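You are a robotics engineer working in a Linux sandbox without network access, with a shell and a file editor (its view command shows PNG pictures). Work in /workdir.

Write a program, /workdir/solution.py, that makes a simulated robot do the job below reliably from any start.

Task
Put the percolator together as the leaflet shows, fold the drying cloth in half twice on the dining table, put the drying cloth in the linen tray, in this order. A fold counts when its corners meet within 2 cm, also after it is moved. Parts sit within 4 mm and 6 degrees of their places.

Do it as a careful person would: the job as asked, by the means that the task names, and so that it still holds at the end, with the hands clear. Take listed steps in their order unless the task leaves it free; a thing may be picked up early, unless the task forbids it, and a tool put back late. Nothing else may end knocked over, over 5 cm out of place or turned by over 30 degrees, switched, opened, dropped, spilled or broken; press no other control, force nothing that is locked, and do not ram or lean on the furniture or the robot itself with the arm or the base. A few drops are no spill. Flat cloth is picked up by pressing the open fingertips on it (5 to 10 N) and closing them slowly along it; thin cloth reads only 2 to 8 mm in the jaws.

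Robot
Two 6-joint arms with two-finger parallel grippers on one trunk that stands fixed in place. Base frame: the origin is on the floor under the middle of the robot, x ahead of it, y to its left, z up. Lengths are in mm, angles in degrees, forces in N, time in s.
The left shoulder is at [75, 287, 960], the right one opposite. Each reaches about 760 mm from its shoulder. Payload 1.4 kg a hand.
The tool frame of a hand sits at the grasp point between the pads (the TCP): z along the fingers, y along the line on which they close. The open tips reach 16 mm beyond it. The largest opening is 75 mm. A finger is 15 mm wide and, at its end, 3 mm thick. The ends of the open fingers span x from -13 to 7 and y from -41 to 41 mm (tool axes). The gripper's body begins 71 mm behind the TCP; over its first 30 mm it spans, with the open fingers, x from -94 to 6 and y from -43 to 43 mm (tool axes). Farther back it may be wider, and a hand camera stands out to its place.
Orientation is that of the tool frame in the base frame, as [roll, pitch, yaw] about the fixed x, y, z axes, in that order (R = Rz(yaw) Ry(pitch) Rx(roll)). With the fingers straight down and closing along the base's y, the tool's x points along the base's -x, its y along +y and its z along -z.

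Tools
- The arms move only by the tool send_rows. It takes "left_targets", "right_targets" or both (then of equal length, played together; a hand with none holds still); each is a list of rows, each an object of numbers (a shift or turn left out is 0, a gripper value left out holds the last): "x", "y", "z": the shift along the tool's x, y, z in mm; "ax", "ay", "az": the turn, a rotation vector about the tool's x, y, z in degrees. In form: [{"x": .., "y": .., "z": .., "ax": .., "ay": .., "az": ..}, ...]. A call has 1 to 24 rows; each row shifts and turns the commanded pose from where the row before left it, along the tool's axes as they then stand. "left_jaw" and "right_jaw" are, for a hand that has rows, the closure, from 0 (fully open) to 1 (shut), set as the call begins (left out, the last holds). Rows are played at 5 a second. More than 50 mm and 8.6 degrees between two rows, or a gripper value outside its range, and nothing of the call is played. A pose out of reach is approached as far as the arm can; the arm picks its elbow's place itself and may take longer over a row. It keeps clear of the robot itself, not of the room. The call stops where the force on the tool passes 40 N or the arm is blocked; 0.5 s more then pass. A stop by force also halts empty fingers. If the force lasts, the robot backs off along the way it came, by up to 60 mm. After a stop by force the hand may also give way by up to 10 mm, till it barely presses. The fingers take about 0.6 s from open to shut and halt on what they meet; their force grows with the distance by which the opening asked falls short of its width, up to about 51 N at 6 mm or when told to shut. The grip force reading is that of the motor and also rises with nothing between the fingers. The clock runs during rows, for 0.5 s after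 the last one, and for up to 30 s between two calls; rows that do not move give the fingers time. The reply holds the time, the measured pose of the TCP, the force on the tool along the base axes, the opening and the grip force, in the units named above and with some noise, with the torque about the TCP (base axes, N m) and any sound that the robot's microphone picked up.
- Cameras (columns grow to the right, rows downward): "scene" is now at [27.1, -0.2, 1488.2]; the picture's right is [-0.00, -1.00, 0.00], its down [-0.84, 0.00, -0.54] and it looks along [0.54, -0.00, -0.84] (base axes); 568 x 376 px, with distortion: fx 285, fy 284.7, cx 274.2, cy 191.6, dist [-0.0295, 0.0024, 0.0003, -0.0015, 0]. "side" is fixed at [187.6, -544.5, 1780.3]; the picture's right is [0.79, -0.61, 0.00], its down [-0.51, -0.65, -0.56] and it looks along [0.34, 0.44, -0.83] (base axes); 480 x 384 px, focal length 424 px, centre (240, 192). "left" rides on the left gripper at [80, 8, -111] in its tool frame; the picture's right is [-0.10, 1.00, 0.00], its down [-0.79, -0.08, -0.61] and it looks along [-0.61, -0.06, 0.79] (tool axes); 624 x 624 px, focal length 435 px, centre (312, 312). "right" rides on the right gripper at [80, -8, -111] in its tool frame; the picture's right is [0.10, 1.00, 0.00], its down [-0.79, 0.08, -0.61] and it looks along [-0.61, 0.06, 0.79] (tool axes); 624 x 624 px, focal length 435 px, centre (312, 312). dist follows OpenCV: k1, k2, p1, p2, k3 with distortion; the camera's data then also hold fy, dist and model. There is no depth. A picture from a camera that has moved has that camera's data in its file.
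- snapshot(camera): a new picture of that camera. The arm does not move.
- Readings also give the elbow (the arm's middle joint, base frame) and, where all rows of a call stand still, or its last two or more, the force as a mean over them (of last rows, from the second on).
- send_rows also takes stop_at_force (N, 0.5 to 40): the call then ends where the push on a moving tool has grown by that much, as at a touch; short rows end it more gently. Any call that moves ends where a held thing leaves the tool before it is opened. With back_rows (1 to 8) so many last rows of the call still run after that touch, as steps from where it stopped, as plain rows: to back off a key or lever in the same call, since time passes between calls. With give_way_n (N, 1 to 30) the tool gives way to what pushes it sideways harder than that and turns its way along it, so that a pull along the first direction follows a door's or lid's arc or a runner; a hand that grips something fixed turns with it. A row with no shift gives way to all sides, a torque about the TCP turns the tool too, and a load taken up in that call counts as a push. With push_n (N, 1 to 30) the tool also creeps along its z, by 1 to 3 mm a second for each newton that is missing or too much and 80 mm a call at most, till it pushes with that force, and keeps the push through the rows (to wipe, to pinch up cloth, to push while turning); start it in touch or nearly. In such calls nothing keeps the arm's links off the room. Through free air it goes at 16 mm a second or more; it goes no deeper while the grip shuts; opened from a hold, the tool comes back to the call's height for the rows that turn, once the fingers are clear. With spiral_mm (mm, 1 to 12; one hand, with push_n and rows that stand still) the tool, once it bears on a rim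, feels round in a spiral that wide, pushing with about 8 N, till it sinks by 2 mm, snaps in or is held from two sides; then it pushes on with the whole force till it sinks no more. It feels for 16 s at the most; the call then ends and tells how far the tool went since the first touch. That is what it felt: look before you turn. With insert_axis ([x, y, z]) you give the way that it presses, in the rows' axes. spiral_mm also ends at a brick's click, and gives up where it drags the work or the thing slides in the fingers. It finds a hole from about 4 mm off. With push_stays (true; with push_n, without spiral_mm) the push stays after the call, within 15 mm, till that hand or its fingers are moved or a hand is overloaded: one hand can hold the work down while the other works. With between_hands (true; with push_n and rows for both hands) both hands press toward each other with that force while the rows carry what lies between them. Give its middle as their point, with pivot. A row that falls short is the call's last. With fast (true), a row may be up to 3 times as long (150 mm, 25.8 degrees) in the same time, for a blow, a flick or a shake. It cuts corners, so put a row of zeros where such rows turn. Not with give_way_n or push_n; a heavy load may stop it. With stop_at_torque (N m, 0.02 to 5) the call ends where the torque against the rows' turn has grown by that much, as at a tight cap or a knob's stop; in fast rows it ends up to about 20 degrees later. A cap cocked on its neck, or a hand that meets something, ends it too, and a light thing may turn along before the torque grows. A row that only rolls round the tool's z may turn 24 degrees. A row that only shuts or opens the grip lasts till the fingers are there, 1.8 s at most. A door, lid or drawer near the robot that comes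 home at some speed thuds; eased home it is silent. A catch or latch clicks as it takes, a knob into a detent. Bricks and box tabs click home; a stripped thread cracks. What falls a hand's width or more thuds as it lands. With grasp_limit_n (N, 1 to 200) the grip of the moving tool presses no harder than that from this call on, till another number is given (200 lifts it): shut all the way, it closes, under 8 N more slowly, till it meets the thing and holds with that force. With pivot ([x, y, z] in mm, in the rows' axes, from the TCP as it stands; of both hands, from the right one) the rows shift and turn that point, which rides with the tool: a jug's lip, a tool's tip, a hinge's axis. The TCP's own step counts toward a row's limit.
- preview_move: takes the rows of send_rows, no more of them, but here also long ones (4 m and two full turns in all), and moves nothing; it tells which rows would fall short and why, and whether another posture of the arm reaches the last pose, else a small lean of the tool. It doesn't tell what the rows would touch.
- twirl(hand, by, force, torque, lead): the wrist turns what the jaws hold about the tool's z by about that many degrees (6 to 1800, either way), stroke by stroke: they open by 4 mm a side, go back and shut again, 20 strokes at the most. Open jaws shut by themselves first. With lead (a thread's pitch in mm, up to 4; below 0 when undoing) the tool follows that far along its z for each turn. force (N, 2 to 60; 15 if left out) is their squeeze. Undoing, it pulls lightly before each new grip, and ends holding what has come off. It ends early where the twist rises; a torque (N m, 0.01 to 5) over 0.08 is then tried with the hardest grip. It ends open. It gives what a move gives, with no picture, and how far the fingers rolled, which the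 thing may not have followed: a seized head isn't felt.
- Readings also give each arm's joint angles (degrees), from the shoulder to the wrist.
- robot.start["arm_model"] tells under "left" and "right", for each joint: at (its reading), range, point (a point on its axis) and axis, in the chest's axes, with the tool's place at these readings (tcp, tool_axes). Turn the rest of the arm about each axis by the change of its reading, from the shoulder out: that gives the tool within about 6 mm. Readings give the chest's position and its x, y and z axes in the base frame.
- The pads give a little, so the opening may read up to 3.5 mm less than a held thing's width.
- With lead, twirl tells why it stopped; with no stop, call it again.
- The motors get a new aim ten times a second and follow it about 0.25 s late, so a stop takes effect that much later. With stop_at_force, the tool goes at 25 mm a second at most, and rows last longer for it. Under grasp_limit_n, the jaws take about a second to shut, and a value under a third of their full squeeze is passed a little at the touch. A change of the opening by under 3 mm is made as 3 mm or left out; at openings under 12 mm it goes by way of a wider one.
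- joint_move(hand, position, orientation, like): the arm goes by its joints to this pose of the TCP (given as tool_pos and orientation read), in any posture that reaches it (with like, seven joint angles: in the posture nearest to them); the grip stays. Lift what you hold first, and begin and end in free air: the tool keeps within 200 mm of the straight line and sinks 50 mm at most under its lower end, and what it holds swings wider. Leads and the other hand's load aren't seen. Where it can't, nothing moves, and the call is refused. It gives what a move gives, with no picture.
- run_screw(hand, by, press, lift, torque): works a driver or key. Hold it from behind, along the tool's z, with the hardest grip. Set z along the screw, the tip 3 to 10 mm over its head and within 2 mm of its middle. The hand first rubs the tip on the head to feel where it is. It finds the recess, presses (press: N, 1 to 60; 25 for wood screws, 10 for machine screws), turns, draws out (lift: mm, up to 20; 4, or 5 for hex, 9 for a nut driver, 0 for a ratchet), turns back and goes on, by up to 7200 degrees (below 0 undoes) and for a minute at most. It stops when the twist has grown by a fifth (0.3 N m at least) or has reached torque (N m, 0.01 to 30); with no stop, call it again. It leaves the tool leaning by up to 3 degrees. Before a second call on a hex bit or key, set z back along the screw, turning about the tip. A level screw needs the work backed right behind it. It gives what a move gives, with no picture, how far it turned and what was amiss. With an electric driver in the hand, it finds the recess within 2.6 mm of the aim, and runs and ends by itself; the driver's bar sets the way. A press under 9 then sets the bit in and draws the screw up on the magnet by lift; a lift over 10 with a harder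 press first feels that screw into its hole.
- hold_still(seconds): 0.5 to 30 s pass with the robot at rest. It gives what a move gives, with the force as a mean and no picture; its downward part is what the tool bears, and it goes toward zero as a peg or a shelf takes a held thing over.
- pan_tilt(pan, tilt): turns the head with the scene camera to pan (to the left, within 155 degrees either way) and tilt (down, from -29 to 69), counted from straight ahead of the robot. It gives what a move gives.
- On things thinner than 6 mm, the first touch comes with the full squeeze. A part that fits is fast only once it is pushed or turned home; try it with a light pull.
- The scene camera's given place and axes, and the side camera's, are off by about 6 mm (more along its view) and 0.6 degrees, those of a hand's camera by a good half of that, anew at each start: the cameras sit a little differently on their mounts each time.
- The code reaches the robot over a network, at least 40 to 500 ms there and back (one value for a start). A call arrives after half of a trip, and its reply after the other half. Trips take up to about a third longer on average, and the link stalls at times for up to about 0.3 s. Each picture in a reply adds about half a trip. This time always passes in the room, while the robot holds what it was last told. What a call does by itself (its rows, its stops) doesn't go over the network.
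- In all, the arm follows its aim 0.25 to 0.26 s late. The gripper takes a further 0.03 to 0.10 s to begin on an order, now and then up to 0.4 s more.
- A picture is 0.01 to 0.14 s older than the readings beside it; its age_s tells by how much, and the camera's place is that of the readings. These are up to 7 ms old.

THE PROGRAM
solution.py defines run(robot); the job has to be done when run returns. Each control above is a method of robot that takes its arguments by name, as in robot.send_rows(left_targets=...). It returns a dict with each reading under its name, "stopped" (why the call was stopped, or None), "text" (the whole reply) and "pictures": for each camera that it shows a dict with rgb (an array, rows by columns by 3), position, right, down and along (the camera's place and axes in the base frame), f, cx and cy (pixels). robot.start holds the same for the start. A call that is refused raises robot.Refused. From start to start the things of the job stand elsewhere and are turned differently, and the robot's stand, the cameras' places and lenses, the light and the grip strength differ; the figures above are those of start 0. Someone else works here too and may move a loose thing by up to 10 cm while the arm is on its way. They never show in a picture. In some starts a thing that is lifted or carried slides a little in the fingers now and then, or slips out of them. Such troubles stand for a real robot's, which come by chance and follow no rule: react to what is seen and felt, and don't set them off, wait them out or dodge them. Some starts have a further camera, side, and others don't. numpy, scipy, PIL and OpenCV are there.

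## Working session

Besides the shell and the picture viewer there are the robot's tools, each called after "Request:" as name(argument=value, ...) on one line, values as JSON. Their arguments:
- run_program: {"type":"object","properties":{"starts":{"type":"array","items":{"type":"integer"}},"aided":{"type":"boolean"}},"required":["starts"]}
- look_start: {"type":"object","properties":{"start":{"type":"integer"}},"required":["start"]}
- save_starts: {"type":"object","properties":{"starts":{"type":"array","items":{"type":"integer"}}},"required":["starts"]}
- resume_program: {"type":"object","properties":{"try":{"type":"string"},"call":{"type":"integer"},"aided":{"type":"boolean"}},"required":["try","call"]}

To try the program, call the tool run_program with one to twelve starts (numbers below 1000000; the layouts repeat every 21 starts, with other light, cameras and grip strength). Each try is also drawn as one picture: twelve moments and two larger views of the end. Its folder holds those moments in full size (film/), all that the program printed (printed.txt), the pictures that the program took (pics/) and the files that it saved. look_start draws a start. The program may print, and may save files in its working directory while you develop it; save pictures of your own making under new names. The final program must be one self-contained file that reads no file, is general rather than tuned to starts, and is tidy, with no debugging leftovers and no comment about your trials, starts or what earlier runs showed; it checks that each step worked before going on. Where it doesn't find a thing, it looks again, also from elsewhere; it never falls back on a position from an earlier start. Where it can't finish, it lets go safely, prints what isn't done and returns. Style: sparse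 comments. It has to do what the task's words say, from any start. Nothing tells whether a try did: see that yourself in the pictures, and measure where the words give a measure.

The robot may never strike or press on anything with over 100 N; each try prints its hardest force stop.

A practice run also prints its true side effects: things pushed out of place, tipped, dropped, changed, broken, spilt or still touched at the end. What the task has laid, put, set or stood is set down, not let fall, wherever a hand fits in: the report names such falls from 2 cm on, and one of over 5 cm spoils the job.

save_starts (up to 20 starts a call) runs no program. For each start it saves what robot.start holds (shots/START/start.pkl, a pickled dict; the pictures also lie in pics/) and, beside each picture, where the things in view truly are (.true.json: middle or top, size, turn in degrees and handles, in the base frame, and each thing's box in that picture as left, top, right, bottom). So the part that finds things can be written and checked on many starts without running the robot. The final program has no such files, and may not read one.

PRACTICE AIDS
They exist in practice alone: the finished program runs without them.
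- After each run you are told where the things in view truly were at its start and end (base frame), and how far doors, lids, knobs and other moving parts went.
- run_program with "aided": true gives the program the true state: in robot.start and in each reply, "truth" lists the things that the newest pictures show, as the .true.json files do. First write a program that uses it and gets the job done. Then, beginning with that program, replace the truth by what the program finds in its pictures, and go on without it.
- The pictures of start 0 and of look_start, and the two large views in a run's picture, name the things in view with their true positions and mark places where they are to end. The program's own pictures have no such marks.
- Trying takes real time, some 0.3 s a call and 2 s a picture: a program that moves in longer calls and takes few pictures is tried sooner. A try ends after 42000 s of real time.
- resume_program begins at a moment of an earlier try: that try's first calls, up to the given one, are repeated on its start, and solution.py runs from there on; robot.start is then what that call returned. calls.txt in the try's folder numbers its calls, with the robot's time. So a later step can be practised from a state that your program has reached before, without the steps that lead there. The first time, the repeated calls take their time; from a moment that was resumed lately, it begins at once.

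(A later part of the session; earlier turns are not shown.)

```bash
cd /workdir && cat dev/src/c_room.py dev/src/d_drive.py dev/src/e_find.py
```

```text
def box_distance(points, middle, half, yaw=0.0):
    beyond = np.abs((points - middle) @ rot(UP * yaw * DEG)) - half
    return norm(np.maximum(beyond, 0)) + np.minimum(beyond.max(-1), 0)


def hand_balls(arm, width):
    """Balls (x, y, z, radius) that outline a hand in its tool frame."""
    balls = []
    for z, side in itertools.product(np.r_[16:-50:-4, -57, -63, -69], (-1, 1)):
        thick, far = (np.interp(z, Fingers.DEPTHS, v) for v in (Fingers.THICKNESS, Fingers.FAR_SIDE))
        corners = [(5.4, thick), (far, 0), (far, thick)] + [(5.4, 0), (far / 3, thick), (far / 1.5, thick)] * int(z % 12 == 4 or z < -50)
        balls += [(x, side * (width / 2 + y), z, 0) for x, y in corners]
    balls += [(x, y, -76, 10) for x in (-86, -65, -44, -23, -2) for y in (-36, -12, 12, 36)]
    balls += [(x, y, -102, 16) for x in (-80, -44, -8) for y in (-30, 30)]
    balls += [(-44, 0, -125, 36), (-44, 0, -165, 36), (5, 0, -130, 13), (30, 0, -130, 13), (55, 0, -130, 13)]
    return np.array(balls + [(87, -9 * arm.mirror, -123, 20)])


class Room:
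    """What stands about, for keeping the arms clear of it."""

    def __init__(self, belief):
        self.parts = {name: Part(name, belief) for name in SHAPES}
        self.arms = {}
        self.pot_yaw, self.leaflet, self.tray = 0.0, None, Tray("tray", belief)

    def standing(self):
        return [part for part in self.parts.values() if part.known and not isinstance(part.carrier, Arm)]

    def wings(self, points):
        """From these points to the pot's spout and handle."""
        x, y, z = np.moveaxis((points - self.parts["pot"].at()) @ rot(UP * self.pot_yaw * DEG), -1, 0)
        beyond = np.hypot(np.maximum(np.abs(x) - 85, 0), np.maximum(np.abs(z - 68) - 39, 0))
        return np.hypot(np.hypot(beyond, np.maximum(52 - np.abs(x), 0)), y) - 8 + 1000 * (not self.parts["pot"].known)

    def distance(self, points, skip=()):
        """From these points to the nearest thing other than the table."""
        gaps = [box_distance(points, [0, 0, 600], [162, 470, 268]), self.wings(points)]
        for part in self.standing():
            if part not in skip:
                p, R = part.pose()
                gaps.append(part.shape.distance((points - p) @ R))
        if self.leaflet:
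            gaps.append(self.leaflet.distance(points))
        if self.tray.known and self.tray not in skip:
            p, R = self.tray.pose()
            gaps.append(box_distance(points, p, np.r_[Tray.HALF, Tray.HEIGHT], heading(R[:, 0])))
        return np.min(gaps, 0)

    def balls(self, arm, q, width=None, load=True):
        """Centres and radii of the balls that outline an arm and its load, for a batch of joint angles."""
        p, R, axes, joints = arm.true_chain(q)
        balls = hand_balls(arm, arm.width if width is None else width)
        if load and arm.load:
            (tool_p, tool_R), (load_p, load_R) = arm.pose(), arm.load.pose()
            skin = np.array([r * level(yaw) + z * UP for r, z in arm.load.shape.section if z == 0 or r > 20
                             for yaw in range(0, 360, 45)])
            balls = np.vstack([balls, np.c_[(skin @ load_R.T + load_p - tool_p) @ tool_R, np.zeros(len(skin))]])
        links = np.concatenate([joints[..., 3:5, :], joints[..., 4:5, :] - 25 * axes[..., 4:5, :] * arm.mirror,
                                (joints[..., 2:3, :] + 2 * joints[..., 3:4, :]) / 3], -2)
        centres = np.concatenate([balls[:, :3] @ R.swapaxes(-1, -2) + p[..., None, :], links], -2)
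        return centres, np.r_[balls[:, 3], 45, 38, 38, 42]

    def clearance(self, arm, q, width=None, skip=(), load=True, table=0.0):
        """Least gap between an arm and all else; the fingers' gap to the table counts as greater by `table`."""
        centres, radii = self.balls(arm, q, width, load)
        gaps = np.minimum(self.distance(centres, skip), centres[..., 2] - TABLE + table * (radii == 0)) - radii
        gaps = np.minimum(gaps, norm((centres - arm.base)[..., :2]) - radii - 32 + np.maximum(centres[..., 2] - 1050, 0))
        other = self.arms["left" if arm.side == "right" else "right"]
        theirs, their_radii = self.balls(other, other.q)
        big, their_big = radii > 15, their_radii > 15
        apart = norm(centres[..., big, None, :] - theirs[their_big]) - radii[big, None] - their_radii[their_big]
        return np.minimum(gaps.min(-1), apart.min((-1, -2)) - 25)

    def route(self, arm, goal, margin=20.0):
        """Joint angles from here to the goal, by way of raised poses where the direct way is not clear."""
        ends, stops = np.array([arm.q, goal]), []
        for q in ends:
            p, R = arm.true_chain(q)[:2]
            inward = unit((arm.base - p) * [1, 1, 0])
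            shifts = [up * UP + back * inward for up in (30, 70, 120, 180, 250) for back in (0, 50, 120)]
            stops.append([q] + list(arm.solve(p + np.array(shifts), R, lever=25)[0]))
        allowed = np.minimum(self.clearance(arm, ends) - 0.5, margin)
        tips, known = arm.true_chain(ends)[0], {}

        def leg(a, b):
            if (a, b) not in known:
                first, last = stops[a[0]][a[1]], stops[b[0]][b[1]]
                qs = np.linspace(first, last, int(np.abs(last - first).max() / 0.03) + 2)
                away = norm(arm.true_chain(qs)[0][:, None] - tips)
                wanted = np.minimum((allowed + 0.25 * np.maximum(away - 25, 0)).min(1), margin)
                known[a, b] = (self.clearance(arm, qs) - wanted).min(), qs
            return known[a, b]

        places = [arm.true_chain(np.array(qs))[0] for qs in stops]
        # A load goes straight up to its height before it goes sideways.
        slant = bool(arm.load) * 3 * (norm((places[0] - tips[0])[:, :2]) + np.maximum(tips[1, 2] - places[0][:, 2], 0))
        ways = sorted(itertools.product(range(len(stops[0])), repeat=2), key=lambda w: slant[w[0]] + norm(
            np.diff([tips[0], places[0][w[0]], places[1][w[1]], tips[1]], axis=0)).sum())
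        best = -np.inf, None
        for i, j in ways:
            legs, worst = [((0, 0), (0, i)), ((1, j), (1, 0)), ((0, i), (1, j))], np.inf
            for a, b in legs:
                worst = min(worst, leg(a, b)[0]) if worst > best[0] else worst
            if worst > best[0]:
                best = worst, np.vstack([leg(*legs[k])[1] for k in (0, 2, 1)])
            if worst >= 0:
                break
        LOG("route", i, j, round(best[0], 1), allowed)  #D
        if best[0] < -0.8 * margin:
            raise Trouble(f"no clear way for the {arm.side} arm")
        return best[1]


def between(start, goal, step, turn=7.5, count=1):
    """Poses along the straight way to the goal, at most a step and a turn apart."""
    swing = rotvec(goal[1] @ start[1].T)
    count = max(count, int(max(norm(goal[0] - start[0]) / step, norm(swing) / DEG / turn)) + 1)
    return [(start[0] + (goal[0] - start[0]) * k / count, rot(swing * k / count) @ start[1]) for k in range(1, count + 1)]


class Driver:
    """Moves the arms in true coordinates and takes the pictures."""

    def __init__(self, robot):
        self.robot, self.belief = robot, Belief()
        self.room = Room(self.belief)
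        self.room.arms = self.arms = {side: Arm(side, robot.start, self.belief) for side in ("left", "right")}
        self.left, self.right, self.parts = self.arms["left"], self.arms["right"], self.room.parts
        self.cloth = Cloth("cloth", self.belief)
        self.fingers = {side: Fingers(arm) for side, arm in self.arms.items()}

    def take(self, reply, moved=()):
        cut_short = reply["stopped"] or "short" in reply["text"]
        for arm in self.arms.values():
            arm.read(reply)
            if cut_short and arm in moved:
                arm.aim = arm.p, arm.R
        self.reply = reply; _LOG[2] += 1  #D
        if "short" in reply["text"]: LOG("SHORT", " | ".join(l for l in reply["text"].splitlines() if "short" in l)[:600])  #D
        if reply["stopped"]: LOG("STOP", reply["stopped"])  #D
        LOG("   t", reply["time"], *[(a.side[0], a.pose()[0].round(1), (a.p - a.aim[0]).round(1), a.force, a.width) for a in moved], level=2)  #D
        return reply["stopped"]

    def play(self, paths, rest=1, **options):
        """Send the arms through these poses, given as the readings count; says why they stopped, if they did."""
        count, rows = max(map(len, paths.values())) + rest, {}
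        for arm, path in paths.items():
            path = [arm.aim] + list(path)
            path += path[-1:] * (count + 1 - len(path))
            rows[arm] = [(dict(zip(("x", "y", "z", "ax", "ay", "az"),
                                   map(float, np.r_[(b[0] - a[0]) @ a[1], rotvec(a[1].T @ b[1]) / DEG]))), b)
                         for a, b in zip(path, path[1:])]
        for k in range(0, count, 24):
            for arm in rows:
                arm.aim = rows[arm][k:k + 24][-1][1]
            targets = {arm.side + "_targets": [row for row, _ in rows[arm][k:k + 24]] for arm in rows}
            stopped = self.take(self.robot.send_rows(**targets, **options), rows)
            if stopped:
                return stopped
        return None

    def glide(self, arm, p, R, step=30.0, **options):
        """Straight to a true pose."""
        return self.play({arm: between(arm.aim, arm.reading_for(p, R), step)}, **options)

    def nudge(self, arm, shift, turn=np.zeros(3), step=20.0, via=(), **options):
        """Shift the commanded pose, by way of points given from the end."""
        end, R, path = arm.aim[0] + shift, rot(turn) @ arm.aim[1], [arm.aim]
        for offset in [*via, 0]:
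            path += between(path[-1], (end + offset, R), step)
        return self.play({arm: path[1:]}, **options)

    def settle(self, arm, p, R, within=1.0, tries=4, **options):
        for _ in range(tries):
            now_p, now_R = arm.pose()
            turn = rotvec(R @ now_R.T)
            if norm(p - now_p) < within and norm(turn) < within * DEG or self.nudge(arm, p - now_p, turn, **options):
                return

    def travel(self, arm, p, R, lever=200.0):
        """To a true pose by a clear way."""
        qs = self.room.route(arm, arm.solve(p, R, lever)[0])
        poses, path, step = list(zip(*arm.chain(qs)[:2])), [arm.aim], 32 if arm.load else 45
        for pose, after in zip(poses, poses[1:] + [None]):
            if after is None or len(between(path[-1], after, step)) > 1:
                path += between(path[-1], pose, step + 3, 8.3)
        stopped = self.play({arm: path[1:]}, rest=2)
        if stopped:
            raise Trouble(f"the {arm.side} arm was stopped on its way: {stopped}")
        if norm(arm.aim[0] - arm.p) > 7 or norm(rotvec(arm.aim[1] @ arm.R.T)) > 2.5 * DEG:
            LOG("RESYNC", arm.aim[0] - arm.p, rotvec(arm.aim[1] @ arm.R.T) / DEG)  #D
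            arm.aim = arm.p, arm.R

    def park(self, arm):
        p = np.array([190, -520 * arm.mirror, 1020.0])
        if norm(arm.pose()[0] - p) > 30:
            self.travel(arm, p, facing(-55 * arm.mirror, 5))

    def jaws(self, arm, width, rest=3, **options):
        return self.play({arm: []}, rest, **{arm.side + "_jaw": float(np.clip(1 - width / 75, 0, 1))}, **options)

    def view(self, camera):
        reply = self.robot.snapshot(camera=camera)
        NOTE(reply); STATE(self, camera, reply["pictures"][camera])  #D
        return View(reply["pictures"][camera], camera, self.belief, self.arms.get(camera))

    def covers(self, view):
        things = [part for part in self.parts.values() if part.known] + [self.room.leaflet, self.fingers.get(view.name)]
        return [thing for thing in things if thing]

    def calibrate(self, arm):
        """Find how the hand's camera sits, from its own fingers."""
        for width in (75, 24, 48):
            self.jaws(arm, width, rest=5)
            view = self.view(arm.side)
            match = track(view, [self.fingers[arm.side]], [])
            LOG("calibrate", arm.side, match, self.belief[arm.side + " mount"])  #D


BY_SIZE = ("pot", "lid", "cup", "plate", "stem", "knob", "spring")
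SPOTS = grid(np.arange(190, 860, 4), np.arange(-660, 240, 4), [TABLE]).reshape(-1, 3)


class Finder(Driver):
    """Finds the things on the table, and finds them again when they have been moved."""

    def __init__(self, robot):
        super().__init__(robot)
        self.scene, self.pot_votes, self.first_places = None, np.zeros(36), []

    def survey(self):
        for arm in self.arms.values():
            self.park(arm)
            self.calibrate(arm)
        self.overview()
        for name in BY_SIZE:
            if not self.parts[name].sure:
                self.locate(self.parts[name])
        self.first_places = [part.at() for part in self.parts.values()]
        track(self.scene, self.loose(), self.covers(self.scene))
        self.find_furniture(self.scene)

    def overview(self):
        self.park(self.right)
        self.scene = self.view("scene")
        self.find_furniture(self.scene)
        for part in self.loose():
            if not part.sure:
                self.search(self.scene, part)
        self.vote_on_pot(self.scene)
        SHOW(self, self.scene, self.loose(), {})  #D

    def loose(self):
        return [self.parts[name] for name in BY_SIZE if not self.parts[name].carrier]

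    def stack(self):
        return [self.parts[name] for name in BY_SIZE if self.parts[name].seated or name == "pot"]

    def find_furniture(self, view):
        """Find the leaflet and the tray; tells whether the tray was seen."""
        darkness = -np.clip(view.tints()[..., 2], -1.2, 0.3)
        foot, yaw, score = self.sweep(view, darkness, Leaflet.marks(), (480, 820), (-300, 400), range(-20, 21, 10), 0.1)
        LOG("leaflet", foot, yaw, score)  #D
        if score > 0.7:
            self.room.leaflet = Leaflet(foot, yaw)
        return self.find_tray(view)

    def find_tray(self, view):
        tints, tray = view.tints(), self.room.tray
        warmth = np.clip(-tints[..., 0] - tints[..., 1], -0.05, 0.5)
        place, yaw, score = self.sweep(view, warmth, tray.marks(), (280, 740), (100, 760), range(-90, 90, 10), 0.05)
        LOG("tray", place, yaw, score, place - tray.pose()[0])  #D
        if score > 0.45:
            tray.put(place, yaw, 8)
            match = track(view, [tray], [])
            LOG("tray fit", match, self.belief["tray"], TRUE("tray"))  #D
        return score > 0.45

    def tray_has_moved(self):
        """Follow the tray if its edges are gone from their place and clearly show nearby."""
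        view, tray, before = self.view("scene"), self.room.tray, self.belief.save()
        place, old = tray.at(0, 0, 0), track(view, [tray], [], lock=False)["tray"] or 0
        LOG("tray stays", old)  #D
        if old < 0.3 and self.find_tray(view) and 20 < norm(tray.at(0, 0, 0) - place) < 120:
            if (track(view, [tray], [])["tray"] or 0) > 0.55:
                return True
        self.belief.restore(before)
        return False

    @staticmethod
    def sweep(view, tone, marks, xs, ys, yaws, floor):
        """The place and yaw at which the marks fit best, coarsely and then finely."""
        xs, ys = np.arange(*xs, 12), np.arange(*ys, 12)
        for blur in (2.0, 1.5):
            tries, smooth = grid(xs, ys, [TABLE]).reshape(-1, 3), cv2.GaussianBlur(tone, (0, 0), blur)
            scores = np.array([view.match(smooth, marks, tries, yaw, floor) for yaw in yaws])
            k, i = np.unravel_index(scores.argmax(), scores.shape)
            place, yaw = tries[i], yaws[k]
            xs, ys, yaws = place[0] + np.arange(-15, 16, 3), place[1] + np.arange(-15, 16, 3), yaw + np.arange(-8, 9, 2)
        return place, yaw, scores.max()

    @staticmethod
    def colour_fits(view, part, places, rests=((0, 0),)):
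        tone = view.likeness(part.name) - view.likeness("table")
        return [view.match(tone, part.shape.marks(*rest), places, heading(places - view.pose()[0]), 0.8) for rest in rests]

    def follow(self, view, parts):
        """Fit these parts to a picture. Once the lid hides the pot, it speaks for it."""
        lid = self.parts["lid"]
        covered = lid.seated and lid.carrier in parts
        matches = track(view, [lid] * covered + [part for part in parts if not (covered and part is lid)], self.covers(view))
        if covered and (matches["lid"] or 0) > (matches["pot"] or 0):
            matches["pot"] = matches["lid"]
        return matches

    def proposals(self, view, part):
        """Where a picture shows a part's colour: the score, the place and the rest for each, the best first."""
        eye, pixels = view.pose()[0], view.project(SPOTS + part.shape.height / 4 * UP)
        glow = cv2.dilate(view.likeness(part.name) * view.free(), None, iterations=4)
        coloured = view.shows(pixels) & (sample(glow, pixels.reshape(2, -1, 2)).ravel() > 0.4)
        places, behind = SPOTS[coloured], view.cast(pixels[coloured])
        others = [cover for cover in self.covers(view) if cover not in (self.stack() if part.name == "pot" else [part])]
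        for other in others:
            free = ~other.hides(behind, eye)
            if other in self.room.standing():
                free &= norm((places - other.at())[:, :2]) > other.shape.radius + part.shape.radius * (not part.upset) - 8
            elif other is self.room.leaflet:
                free &= other.distance(places) > -4
            places, behind = places[free], behind[free]
        rests, found = part.rests() if len(places) else {}, []
        for rest, scores in zip(rests, self.colour_fits(view, part, places, rests)):
            for _ in range(2 if rest[0] else 4):
                place, score = places[scores.argmax()], scores.max()
                if score > (0.5 - 0.1 * bool(rest[0]) if view.arm else 0.3):
                    scores[norm(places - place) < part.shape.radius + 12] = 0
                    found.append((score, place, rest))
        return sorted(found, key=lambda proposal: -proposal[0])

    def search(self, view, part):
        """Look for a part anywhere in a picture: its colour proposes places, its edges decide."""
        eye, before, best = view.pose()[0], (self.belief.save(), dict(vars(part))), (0, None)
        for score, place, (tilt, turn) in self.proposals(view, part):
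            if tilt:
                part.lay(place, heading(place - eye) + turn, tilt, 40)
            else:
                part.put(place, 40)
            middle = part.at(part.shape.height / 2)
            sight = view.motion(middle[None])[0] @ (part.twist() - view.twist()) / (2 + part.shape.height / (8 if tilt else 40))
            self.belief.update(self.belief.save(), sight * norm(middle - eye) / view.f, np.zeros(2))
            match = self.follow(view, [part])[part.name] or 0
            if tilt and match > MATCH:
                part.loosen(3)
                match = self.follow(view, [part])[part.name] or 0
            merit = match + score
            if part.upset:
                edges = len(Outline(view, part, self.covers(view)).points)
                merit += (match - 0.4) * (2 + edges / 20) - 0.4 * part.rests()[tilt, turn]
            if match > PAR("show", 0.55) or not tilt: LOG("    candidate", part.name, place[:2], score, match, *([tilt, turn, merit, part.pose()[1][:, 2]] if part.upset else []))  #D
            if match > 0.62 and merit > best[0] and (not tilt or self.in_plain_sight(view, part)):
                best = merit, (self.belief.save(), dict(vars(part)))
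            self.belief.restore(before[0])
        belief, state = best[1] or before
        self.belief.restore(belief)
        vars(part).update(state)
        if best[0]:
            part.loosen(1)
            part.sure = bool(view.arm)
            LOG("found", part.name, view.name, part.at(), *(["AXIS", part.pose()[1][:, 2], TRUE(part.name)] if part.upset else []))  #D
            if part.name == "pot":
                self.pot_votes *= 0
        return bool(best[0])

    def vote_on_pot(self, view):
        """Which way spout and handle stand out, from all pictures so far."""
        pot, eye = self.parts["pot"], view.pose()[0]
        if pot.known:
            wings = polyline([(66, 0, 45), (76, 0, 62), (76, 0, 92)], 6)
            points = np.vstack([wings, wings * [-1, 1, 1]]) @ rot(np.outer(np.arange(36) * 5 * DEG, UP)).swapaxes(-1, -2) + pot.at()
            pixels = view.project(points)
            counted = view.shows(pixels) & (sample(view.free(), pixels) > 0.9)
            for part in self.room.standing():
                counted[counted] = ~part.hides(view.cast(pixels[counted]), eye)
            tone = cv2.dilate(np.maximum(view.likeness("pot"), view.tints()[..., 2] < -1.2), None)
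            self.pot_votes += ((sample(tone, pixels) - 0.4) * counted).sum(1)
            self.room.pot_yaw = 5.0 * self.pot_votes.argmax()

    def scan(self, view, wanted=None):
        """Fit all loose parts to a hand's picture, and search it for those that are not where they were."""
        parts = [part for part in self.loose() if part.sure]
        for part in parts:
            part.loosen(0.4)
        matches = self.follow(view, parts)
        for part in self.loose():
            match = matches.get(part.name)
            if match is not None and match < MATCH and self.in_plain_sight(view, part):
                LOG("DOUBT", part.name, match)  #D
                part.sure = False
            if (not part.sure or part is wanted and (match or 0) < MATCH) and self.search(view, part):
                matches[part.name] = 1.0
        for part in self.loose():
            if part.known and not part.sure and part.name not in matches:
                before, match = self.belief.save(), self.follow(view, [part])[part.name] or 0
                part.sure = match > 0.75 and self.colour_fits(view, part, part.at()[None])[0][0] > 0.2
                if part.sure:
                    matches[part.name] = match
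                else:
                    self.belief.restore(before)
        SHOW(self, view, self.loose(), matches)  #D
        if (matches.get("pot") or 0) > MATCH:
            self.vote_on_pot(view)
        return matches

    def in_plain_sight(self, view, part):
        points, eye = part.shape.marks()[0][:48] @ part.pose()[1].T + part.at(), view.pose()[0]
        rays = points + np.multiply.outer(np.arange(0, 150, 4), unit(eye - points))
        seen = view.shows(view.project(points)) & (self.room.wings(rays).min(0) > 2)
        for cover in self.covers(view):
            if cover is not part:
                seen[seen] = ~cover.hides(points[seen], eye)
        return seen.mean() > 0.7

    def lookout(self, arm, target, swing=0.0, height=185.0):
        """A picture from where this hand's camera has a clear view of the target."""
        swings, pitches = grid(np.arange(-60, 61, 15), np.arange(-14, 56, 8)).reshape(-1, 2).T
        R = facing(heading(target - arm.base) + swings, pitches)
        p = target + height * R[..., 2] / R[:, 2:, 2]
        q, miss = arm.solve(p, R)
        cost = (np.abs(swings - swing) + np.abs(pitches - 10) + 1000 * (miss > 1)
                + 10 * np.maximum(35 - self.room.clearance(arm, q), 0))
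        rim = target + 12 * level(np.arange(0, 360, 90)) + 4 * UP
        for part in self.room.standing():
            if norm((part.at() - target)[:2]) > 25:
                cost += [150 * part.hides(rim, eye).mean() for eye in p + R @ arm.mount[0]]
        self.travel(arm, p[cost.argmin()], R[cost.argmin()])
        return self.view(arm.side)

    def hunt(self, part):
        """Spots to look at for a part, and from which side: where it was, where its colour shows, all round the pot."""
        pot, seen = self.parts["pot"], []
        for fresh in (False, True):
            if fresh:
                self.overview()
            for swing in (0, 45, -45) if part.known else ():
                yield part.spot(), swing
            part.known = part is pot and part.known
        for score, place, _ in self.proposals(self.scene, part):
            if score > 0.4 and len(seen) < 3 and all(norm(place - other) > 70 for other in seen):
                seen.append(place)
                yield place, 0
        part.upset = True
        middle = pot.at() if pot.known else self.right.base * [0, 1, 0] + [450, 0, TABLE]
        for yaw, swing in ((0, 45), (-40, -45), (40, 45), (-100, 0), (180, 0), (110, 0)):
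            yield middle + 150 * level(yaw), swing
        for place in seen:
            yield place, -30

    def locate(self, part):
        """Make sure of where a part stands, looking from more and more places."""
        part.sure = False
        for spot, swing in self.hunt(part):
            self.scan(self.lookout(self.right, spot, swing), part)
            if part.sure:
                return
        raise Trouble(f"the {part.name} was not found")
```

```bash
cd /workdir && cat dev/src/f_assemble.py
```

```text
# Per part: the height of the fingertips on it and its width there; the heights of its foot over the table where it
# meets what takes it and where it is seated; how far over its seat it may be let go; what takes it, and its play there.
Step = namedtuple("Step", "grip width entry seat slack taker play")
STEPS = {
    "stem": Step(106.0, 9.6, 115.0, 4.0, 3.0, "pot", 1.7),
    "spring": Step(6.0, 17.2, 135.0, 55.0, 18.0, "stem", 0.7),
    "cup": Step(27.0, 58.0, 135.0, 75.0, 3.0, "stem", 0.35),
    "plate": Step(5.5, 22.0, 135.0, 115.0, 3.0, "stem", 0.35),
    "lid": Step(35.0, 29.0, 115.0, 108.0, 3.0, "pot", 1.2),
    "knob": Step(10.5, 29.7, 153.6, 145.4, 5.5, "lid", 0.5),
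}
PITCHES = np.arange(0.0, 61.0, 5.0)
SWINGS = np.arange(-100.0, 101.0, 10.0)
RIM_GAP = 46.0


def grip_place(name, foot, R):
    return foot + (STEPS[name].grip + 0.35 * jaw_gap(STEPS[name].width) * np.abs(R[..., 2:, 1])) * UP - 15 * R[..., 2]


def rim_place(spot, R, distance):
    """The TCP's place on its way to an upturned plate: first down, then level, so that one finger goes under the rim."""
    back, rise = (np.interp(distance, [0, 16, 42], values) for values in ([6, 32, 32], [24.5, 24.5, 65]))
    return spot + rise * UP - back * level(heading(R[..., 2])) - 16 * R[..., 2]


def jaw_gap(width):
    return min(width + 20, 75)


def unrest(fall, tilt):
    """What it costs to let go of a toppled part at this tilt: upright is best, on its side will do."""
    return np.minimum(25 * np.square(tilt / fall.safe), 70 + 25 * np.square((np.abs(tilt) - fall.rests[0]) / fall.safe))


def least_unrest(fall, leans):
    """The same for the best pitch of a hand that leans by so much against the part's axis."""
    return unrest(fall, leans[..., None] - np.arange(-35, 51, 5)).min(-1)


def held_pitch(part):
    return np.abs(PITCHES - np.arccos(-part.frame[2, 2]) / DEG).argmin()


class Assembler(Finder):
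    """Stacks the parts in the pot with the right hand."""

    def effort(self, p, R, width, wanted, skip=(), table=4):
        """What it costs the right arm to pass through poses that follow each other along the first axis."""
        arm = self.right
        q, miss = arm.solve(p, R)
        gap = self.room.clearance(arm, q, width, skip, load=False, table=table).min(0)
        cramped = np.maximum(6 - np.minimum(q - arm.limits[0], arm.limits[1] - q).min((0, -1)) / DEG, 0)
        stretched = np.interp(q[..., 2].min(0) / DEG, [14, 22, 28, 45], [80, 16, 4, 0])
        return 40 * np.square(np.maximum(1 - gap / wanted, 0)) + 100 * (gap < 2) + 200 * (miss.max(0) > 0.5) + 1.5 * cramped + stretched

    def stances(self, name, foot, lifts, width, wanted, skip, lean=0.0):
        """For every pitch: the cost and the tool axes of the best stance to hold a part on a plumb line over foot."""
        yaws = heading(foot - self.right.base) + SWINGS
        R = rot(level(yaws) * lean * DEG) @ facing(yaws, PITCHES[:, None])
        p = grip_place(name, foot + np.reshape(lifts, (-1, 1, 1, 1)) * UP, R)
        cost = self.effort(p, R, width, wanted, skip, 20) + 0.05 * np.abs(SWINGS) + 0.4 * abs(lean)
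        return cost.min(1), R[np.arange(len(PITCHES)), cost.argmin(1)]

    def pick_stances(self, part, foot, leans=(0,)):
        skip = self.stack() + [part] if foot[2] > TABLE + 20 else [part]
        costs, axes = (np.array(column) for column in zip(*(
            self.stances(part.name, foot, (0, 15, 40), jaw_gap(STEPS[part.name].width), 14, skip, lean) for lean in leans)))
        return costs.min(0), axes[costs.argmin(0), np.arange(len(PITCHES))]

    def fit_stances(self, part):
        _, width, entry, seat, *_ = STEPS[part.name]
        lifts = (seat + 12 * (part.name == "spring"), entry, max(entry, 135) + 22)
        return self.stances(part.name, self.parts["pot"].at(), lifts, width + 5, 6, [part] + [p for p in self.stack() if p.seated])

    def plan(self, part):
        """Tool axes for taking the part and for putting it, and the spot for a change of grip where one is needed."""
        pick_cost, pick_R = self.pick_stances(part, part.at(), (0, -12, 12, -24, 24) if part.name == "spring" else (0,))
        fit_cost, fit_R = self.fit_stances(part)
        fit_cost = fit_cost + 0.25 * np.abs(PITCHES - 10)
        k = (pick_cost + fit_cost).argmin()
        best = pick_cost[k] + fit_cost[k] - 20, pick_R[k], fit_R[k], None
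        LOG("plan", PITCHES[k], pick_cost[k], fit_cost[k])  #D
        if pick_cost[k] + fit_cost[k] > (pick_cost + 0.1 * PITCHES).min() + fit_cost.min() + 20:
            for spot in self.free_spots(part):
                spot_cost, spot_R = self.pick_stances(part, spot)
                costs = pick_cost + spot_cost + 0.1 * PITCHES + (spot_cost + fit_cost).min()
                k = costs.argmin()
                if costs[k] < best[0]:
                    best = costs[k], pick_R[k], spot_R[k], spot
                    LOG("plan staged", PITCHES[k], pick_cost[k], spot_cost[k], costs[k], spot)  #D
        if best[0] > 190:
            raise Trouble(f"the {part.name} is out of reach")
        return best[1:]

    def free_spots(self, part, count=8):
        """Bare spots of the table, between the places where things have stood."""
        spots = np.array([a + t * (b - a) for a, b in itertools.permutations(self.first_places, 2) for t in (0, 0.2, 0.4)])
        cloth = np.vstack([self.scene.cloth()[::5], [0, 0, 0]])
        room = np.minimum(self.room.distance(spots + 15 * UP, [part]), norm(spots[:, None] - cloth).min(1) + 30)
        merit = np.minimum(room - part.shape.radius, 70) - 0.3 * np.abs(norm((spots - self.right.base)[:, :2]) - 430).clip(70)
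        merit[room < part.shape.radius + 25] = -np.inf
        for _ in range(count):
            if merit.max() > -np.inf:
                spot = spots[merit.argmax()]
                merit[norm(spots - spot) < 35] = -np.inf
                yield spot

    def sight(self, part):
        """Look at a part that is about to be taken, which must still be where it was."""
        before = part.at()
        part.loosen(1.5)
        self.scan(self.view("right"), part)
        part.sure = part.sure and norm(part.at() - before) < 15
        if not part.sure:
            raise Trouble(f"the {part.name} is not where it was")

    def grasp(self, part, R, opening, width, place, **options):
        """Come at a part by the places that a function gives for each distance from it, and shut the jaws on it."""
        arm = self.right
        self.jaws(arm, opening)
        self.travel(arm, place(42), R)
        for distance in (16, 0):
            self.sight(part)
            if self.glide(arm, place(distance), R, 12, **options):
                part.sure = False
                raise Trouble(f"the hand met something on its way to the {part.name}")
        self.sight(part)
        self.settle(arm, place(0), R, **options)
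        LOG("miss", (arm.pose()[0] - place(0)) @ rot(UP * heading(R[:, 1]) * DEG - UP * np.pi / 2))  #D
        if norm(arm.pose()[0] - place(0)) > 8:
            raise Trouble(f"the hand does not get to the {part.name}")
        self.jaws(arm, 0, rest=8, grasp_limit_n=25)
        LOG("width", arm.width, self.reply["right_grip_force"])  #D
        if not max(width - 4.5, 1) < arm.width < width + 2:
            part.sure = False
            raise Trouble(f"the jaws missed the {part.name}")

    def pick(self, part, R, width, place, **options):
        arm = self.right
        self.grasp(part, R, jaw_gap(width), width, place, **options)
        part.attach(arm)
        arm.load = part
        self.nudge(arm, 30 * UP, step=12)
        self.check(part, first=True)

    def check(self, part, first=False):
        """Measure how the part sits in the hand; tells whether the pot is where it was."""
        arm, belief = self.right, self.belief
        if arm.width < STEPS[part.name].width - 6:
            raise Trouble(f"the {part.name} slipped out")
        view, saved = self.view("right"), belief.save()
        tilts = np.array([0.7, 1] if part.name in ("spring", "knob") else [1.5, 3]) * DEG
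        for slid, spread in enumerate(([1 if first else 0.5, 0.7, 0.8, *tilts], [1.5, 1, 5, *(3 * tilts)])):
            belief.reset(part.name, part.hold, spread)
            match, hold = track(view, [part], self.covers(view))[part.name], belief[part.name].copy()
            belief.restore(saved)
            belief.reset(part.name, hold, np.zeros(5))
            if match is None or match > 0.6:
                break
        if (first or slid) and (match or 0) > MATCH:
            if slid: LOG("SLID", part.hold, hold)  #D
            part.hold = hold
        matches = self.follow_stack(view)
        SHOW(self, view, self.stack() + [part], dict(matches, **{part.name: match}))  #D
        LOG("   off", *self.offset(part), "tilt", part.pose()[1][:2, 2] / DEG, "F", arm.force[2], "hand", hold[:3], hold[3:] / DEG)  #D
        return (matches["pot"] or 0) > MATCH

    def follow_stack(self, view):
        """Fit the pot and the parts in it, which may have shifted within their play."""
        for spread in (0.3, 4.0):
            self.belief.loosen(["pot"], [spread, spread, 0, 0, 0])
            for part in (part for part in self.stack() if part.seated):
                step, shift = STEPS[part.name], 0.7 * self.belief[part.name][:2]
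                part.put(np.r_[shift, step.seat - (STEPS[step.taker].seat if step.taker in STEPS else 0)], step.play, part.carrier)
            matches = self.follow(view, self.stack())
            if matches["pot"] is None or matches["pot"] > MATCH:
                break
        return matches

    def goal(self, part, height):
        """Where on the axis of what takes this part its foot would be at this height over the table."""
        p, R = self.parts[STEPS[part.name].taker].pose()
        return p + R[:, 2] * (TABLE + height - p[2])

    def offset(self, part):
        foot = part.at()
        return (foot - self.goal(part, foot[2] - TABLE))[:2], foot[2] - TABLE

    def steer(self, part, place, hop=True, **options):
        """Bring the held part's foot to a place, upright. A hop leaves the joints' friction alike each time."""
        (foot, R), (tool, tool_R) = part.pose(), self.right.pose()
        turn = np.cross(R[:, 2], UP)
        turn *= hop and norm(turn) > 0.8 * DEG
        via = [7 * UP + 3 * tool_R[:, 1], 3 * UP, 1 * UP] if hop else []
        return self.nudge(self.right, place + rot(turn) @ (tool - foot) - tool, turn, 12, via, rest=2, **options)

    def insert(self, part, bias):
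        """Line the part up just over its seat's mouth and lower it; tells whether it went in."""
        entry, arm = STEPS[part.name].entry, self.right
        for k in range(6):
            self.steer(part, self.goal(part, entry + 2.5 + 3 * (k == 0)) + bias)
            self.check(part)
            offset, height = self.offset(part)
            if norm(offset - bias[:2]) < (0.4 if part.name == "knob" else 0.7) and height < entry + 6:
                break
        self.nudge(arm, (entry - 7 - height) * UP, step=2.5, rest=2)
        self.check(part)
        return self.offset(part)[1] < entry - 3.5

    def lower(self, part, seat):
        """Lower the held part till it bears; gives the height that it has reached."""
        height, stalls = self.offset(part)[1], 0
        while height > seat + 0.3 and stalls < (1 if part.name == "knob" else 2):
            target = max(seat - 2.5, height - 25)
            centred = part.name in ("stem", "cup", "lid") and seat > 0 and height < 118 and not stalls
            place = self.parts["pot"].at() if centred else part.at()
            self.steer(part, np.r_[place[:2], TABLE + target], hop=False, stop_at_force=12)
            self.check(part)
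            height, before = self.offset(part)[1], height
            stalls += before - height < 1 or height < seat + 1.5
        return height

    def centre(self, cup):
        """By its tube, the cup draws the stem to the middle of the pot."""
        self.lower(cup, STEPS["cup"].seat + 11)
        for _ in range(4):
            shift = (self.parts["pot"].at() - cup.at()) * [1, 1, 0]
            if norm(shift) > 1.2:
                self.nudge(self.right, shift, rest=2)
                self.check(cup)

    def let_go(self, part, rise):
        self.jaws(self.right, min(STEPS[part.name].width + 7, 75), rest=5)
        self.right.load = None
        part.put(part.at() * [1, 1, 0] + TABLE * UP, 1.5)
        self.nudge(self.right, rise * UP, step=15)

    def set_down(self, part, spot, R):
        arm = self.right
        self.travel(arm, grip_place(part.name, spot + 25 * UP, R), R)
        self.check(part)
        self.steer(part, spot + 12 * UP)
        self.lower(part, 0.0)
        self.let_go(part, 42)

    def fit(self, part, R):
        arm, entry, seat = self.right, STEPS[part.name].entry, STEPS[part.name].seat
        for attempt in range(3):
            height = entry + 22 if part.name == "stem" else max(entry, 135) + 22
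            self.travel(arm, grip_place(part.name, self.parts["pot"].at(height - 6 * attempt), R), R)
            if self.check(part):
                break
            LOG("POT LOST")  #D
            self.locate(self.parts["pot"])
            cost, R = (column[held_pitch(part)] for column in self.fit_stances(part))
            if cost > 60 or attempt == 2:
                raise Trouble("the pot is not where it was")
        ahead, aside = np.cross(R[:, 1], UP), R[:, 1]
        for x, y in ((0, 0), (0, 0), (1, 0), (-1, 0), (0, 1), (0, -1), (2, 0), (-2, 0), (1, 1), (-1, -1), (1, -1), (-1, 1), (3, 0), (-3, 0)):
            LOG("try", x, y)  #D
            if self.insert(part, (0.7 if part.name == "knob" else 1.3) * (x * ahead + y * aside)):
                if part.name == "cup":
                    self.centre(part)
                if self.lower(part, seat + 13 * (part.name == "spring")) < seat + STEPS[part.name].slack:
                    self.let_go(part, max(entry - seat + 25, 40))
                    return self.confirm(part)
            self.nudge(arm, (entry + 3 - self.offset(part)[1] + np.clip(arm.p[2] - arm.aim[0][2], 0, 20)) * UP, step=12)
            self.check(part)
        raise Trouble(f"the {part.name} does not go in")

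    def confirm(self, part, fallen=False):
        """Look whether a part that was let go is on its seat."""
        part.put(np.zeros(3), 1, self.parts[STEPS[part.name].taker])
        for swing in (None, 30, -30):
            view = self.view("right") if swing is None else self.lookout(self.right, part.at(), swing, 130)
            matches = self.follow_stack(view)
            SHOW(self, view, self.stack(), matches)  #D
            if (matches[part.name] or 0) > MATCH or not (fallen or self.in_plain_sight(view, part)):
                return
        part.put(part.at() * [1, 1, 0] + TABLE * UP, 20)
        part.known = part.sure = False
        raise Trouble(f"the {part.name} has not stayed in its place")

    def lid_is_level(self, view):
        lid = self.parts["lid"]
        self.follow_stack(view)
        self.belief.loosen(["lid"], [1, 1, 1.5, 3 * DEG, 3 * DEG])
        track(view, [lid], self.covers(view))
        LOG("lid", self.belief["lid"][:3], self.belief["lid"][3:] / DEG, TRUE("lid", "pot"))  #D
        return norm(self.belief["lid"][3:]) < 2.5 * DEG

    def take_upright(self, part, R):
        self.pick(part, R, STEPS[part.name].width, lambda lift: grip_place(part.name, part.at() + lift * UP, R))

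    def take_toppled(self, part):
        """Take a toppled part across its axis, leaning toward its foot so that the hand can turn it upright."""
        fall, p = FALLS[part.name], part.spot()
        swing = (heading(part.pose()[1][:, 2]) - heading(p - self.right.base) + 90) % 180 - 90
        self.search(self.lookout(self.right, p, swing, 140), part)
        if not part.toppled:
            raise Trouble(f"the {part.name} is standing after all")
        rolls, leans = grid(np.arange(0, 360, 15), np.arange(-180, 180, 5)).reshape(-1, 2).T
        R = part.pose()[1] @ facing(rolls, leans)
        downward = (R[:, 2, 2] < -0.45) & (np.abs(R[:, 2, 1]) < 0.55)
        R, leans = R[downward], leans[downward]
        effort = self.effort(part.at(fall.grip) - np.reshape([11, 27, 53], (3, 1, 1)) * R[..., 2], R, jaw_gap(fall.width), 6)
        k = (effort + 20 * np.abs(R[:, 2, 1]) + least_unrest(fall, leans)).argmin()
        LOG("toppled", "swing", swing, "effort", effort[k], "lean", leans[k], "roll", np.arcsin(R[k, 2, 1]) / DEG)  #D
        if effort[k] > 300:
            raise Trouble(f"the toppled {part.name} is out of reach")
        self.pick(part, R[k], fall.width, lambda back: part.at(fall.grip) - (11 + back) * R[k, :, 2], stop_at_force=12)

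    def stand_up(self, part):
        """Set a toppled part down as near upright as the hand allows, or else on its side where it can be taken better."""
        arm, fall, choices = self.right, FALLS[part.name], []
        pitches, (tool, tool_R) = np.arange(-40.0, 71.0, 5.0), arm.pose()
        axis, behind = part.pose()[1][:, 2] @ tool_R, (tool - part.at(fall.grip)) @ tool_R
        tilts = pitches - np.arctan2(-axis[0], -axis[2]) / DEG
        again = (np.abs(tilts[:, None]) > 45) * least_unrest(fall, pitches - np.sign(tilts[:, None]) * fall.rests[0])
        for spot in self.free_spots(part, 6):
            R = facing(heading(spot - arm.base) + SWINGS[:, None], pitches)
            p = spot + part.shape.depth(np.cos(tilts * DEG), fall.grip)[:, None] * UP + R @ behind
            effort = self.effort(p + np.reshape([0, 30], (2, 1, 1, 1)) * UP, R, jaw_gap(fall.width), 8)
            cost = effort + unrest(fall, tilts) + 0.5 * (effort[:, None] + again).min(-1)
            k = np.unravel_index(cost.argmin(), cost.shape)
            choices.append((cost[k], spot, p[k], R[k]))
            LOG("  spot", spot[:2], cost[k], effort[k], "swing", SWINGS[k[0]], "pitch", pitches[k[1]], "tilt", tilts[k[1]])  #D
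        cost, spot, p, R = min(choices, key=lambda choice: choice[0], default=[np.inf] * 4)
        if cost > 200:
            raise Trouble(f"there is no room to set the {part.name} down")
        LOG("stand up", cost, spot, "tilt", np.arccos(R[2] @ axis) / DEG)  #D
        self.travel(arm, p + 25 * UP, R)
        self.check(part)
        if not self.glide(arm, p + 6 * UP, R, 10):
            self.settle(arm, p, R, within=1.5, stop_at_force=8)
        self.jaws(arm, jaw_gap(fall.width), rest=6)
        arm.load, part.sure = None, False
        part.put(spot, 10)
        self.nudge(arm, -45 * R[:, 2], step=15)

    def rim_stance(self, spot, spin, skip):
        """The cost and the tool axes of the best stance in which the jaws, one over the other, meet a plate at this spot."""
        R = facing(heading(spot - self.right.base) + SWINGS, 60, spin)
        cost = self.effort(np.array([rim_place(spot, R, distance) for distance in (0, 16, 42)]), R, RIM_GAP, 10, skip, 20)
        return cost.min(), R[(cost + 0.05 * np.abs(SWINGS)).argmin()]

    def turn_over(self, part):
        """Pinch the upturned plate's rim by its faces, roll the hand over and lay the plate down again."""
        arm, choices = self.right, []
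        for spin in (-90, 90):
            take_cost, take_R = self.rim_stance(part.spot(), spin, [part])
            for spot in self.free_spots(part, 5):
                put_cost, put_R = self.rim_stance(spot, -spin, [part])
                choices.append((take_cost + put_cost, take_R, put_R, spot))
        cost, take_R, put_R, spot = min(choices, key=lambda choice: choice[0], default=[np.inf] * 4)
        LOG("toppled plate", [round(c[0]) for c in choices], spot, heading(take_R[:, 2]), heading(put_R[:, 2]))  #D
        if cost > 190:
            raise Trouble(f"the upturned {part.name} is out of reach")
        self.grasp(part, take_R, RIM_GAP, FALLS[part.name].width, lambda back: rim_place(part.spot(), take_R, back), stop_at_force=12)
        part.clamp(arm)
        arm.load = part
        self.nudge(arm, 45 * UP, step=12)
        self.travel(arm, rim_place(spot, put_R, 0) + 30 * UP, put_R)
        self.settle(arm, rim_place(spot, put_R, 0), put_R, within=1.5, stop_at_force=8)
        for width in (18, 32, RIM_GAP):
            self.jaws(arm, width, rest=2)
        arm.load, part.sure = None, False
        part.put(spot, 10)
        for distance in (16, 42):
            self.glide(arm, rim_place(spot, put_R, distance), put_R, 10)

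    def mount(self, part):
        """Take a part to its seat, or to a spot where it can be taken better."""
        for thing in (self.parts["pot"], part):
            if not thing.sure:
                self.locate(thing)
        if part.toppled and part.name == "plate":
            return self.turn_over(part)
        if part.toppled:
            self.take_toppled(part)
            return self.stand_up(part)
        pick_R, put_R, spot = self.plan(part)
        self.take_upright(part, pick_R)
        if PAR("drop", "") and part.name in PAR("drop", ""): DROP(self, part)  #D
        if spot is None:
            self.fit(part, put_R)
        else:
            self.set_down(part, spot, put_R)

    def recover(self, part):
        """After a mishap: rise clear, and end with an empty hand."""
        arm = self.right
        arm.doubt()
        part.upset = part.upset or bool(arm.load) or not part.known
        slipped = arm.load and arm.width < STEPS[part.name].width - 6
        if slipped:
            arm.load, part.sure = None, False
            part.put(part.at() * [1, 1, 0] + TABLE * UP, 20)
        elif not arm.load:
            self.jaws(arm, max(arm.width, jaw_gap(STEPS[part.name].width)))
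        self.nudge(arm, np.clip(TABLE + 180 - arm.pose()[0][2], 10, 110) * UP, step=15)
        if slipped:
            self.jaws(arm, 75)
            if norm(part.at() - self.parts["pot"].at()) < 15:
                with contextlib.suppress(Trouble):
                    self.confirm(part, fallen=True)
        if arm.load and part.toppled:
            self.stand_up(part)
        elif arm.load:
            self.locate(self.parts["pot"])
            k = held_pitch(part)
            choices = [(cost[k], R[k], spot) for spot in self.free_spots(part, 4) for cost, R in [self.pick_stances(part, spot)]]
            if choices:
                _, R, spot = min(choices, key=lambda choice: choice[0])
                self.set_down(part, spot, R)

    def seat(self, part):
        patience = 10
        while not part.seated:
            if patience <= 0:
                raise Trouble(f"the {part.name} could not be put in its place" if part.known else f"the {part.name} is lost")
            KEEP(self, part.name)  #D
            try:
                self.mount(part)
            except Trouble as trouble:
                LOG("TROUBLE", trouble)  #D
                self.recover(part)
            patience -= 1 if part.known else 4
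        LOG("SEATED", part.name, part.at() - self.parts["pot"].at(), TRUE(part.name, "pot"))  #D

    def assemble(self):
        """Seat the parts in their order. Where the knob has cocked the lid, both are put on again."""
        lid, knob = self.parts["lid"], self.parts["knob"]
        for left_over in (2, 1, 0):
            for name in STEPS:
                self.seat(self.parts[name])
            if self.lid_is_level(self.view("right")):
                return
            LOG("TROUBLE lid cocked")  #D
            if not left_over:
                raise Trouble("the lid does not lie level")
            knob.unseat()
            with contextlib.suppress(Trouble):
                self.take_upright(knob, self.plan(knob)[0])
            self.recover(knob)
            if knob.at()[2] < TABLE + 20 and not self.lid_is_level(self.lookout(self.right, lid.at(), 0, 130)):
                lid.unseat()
```

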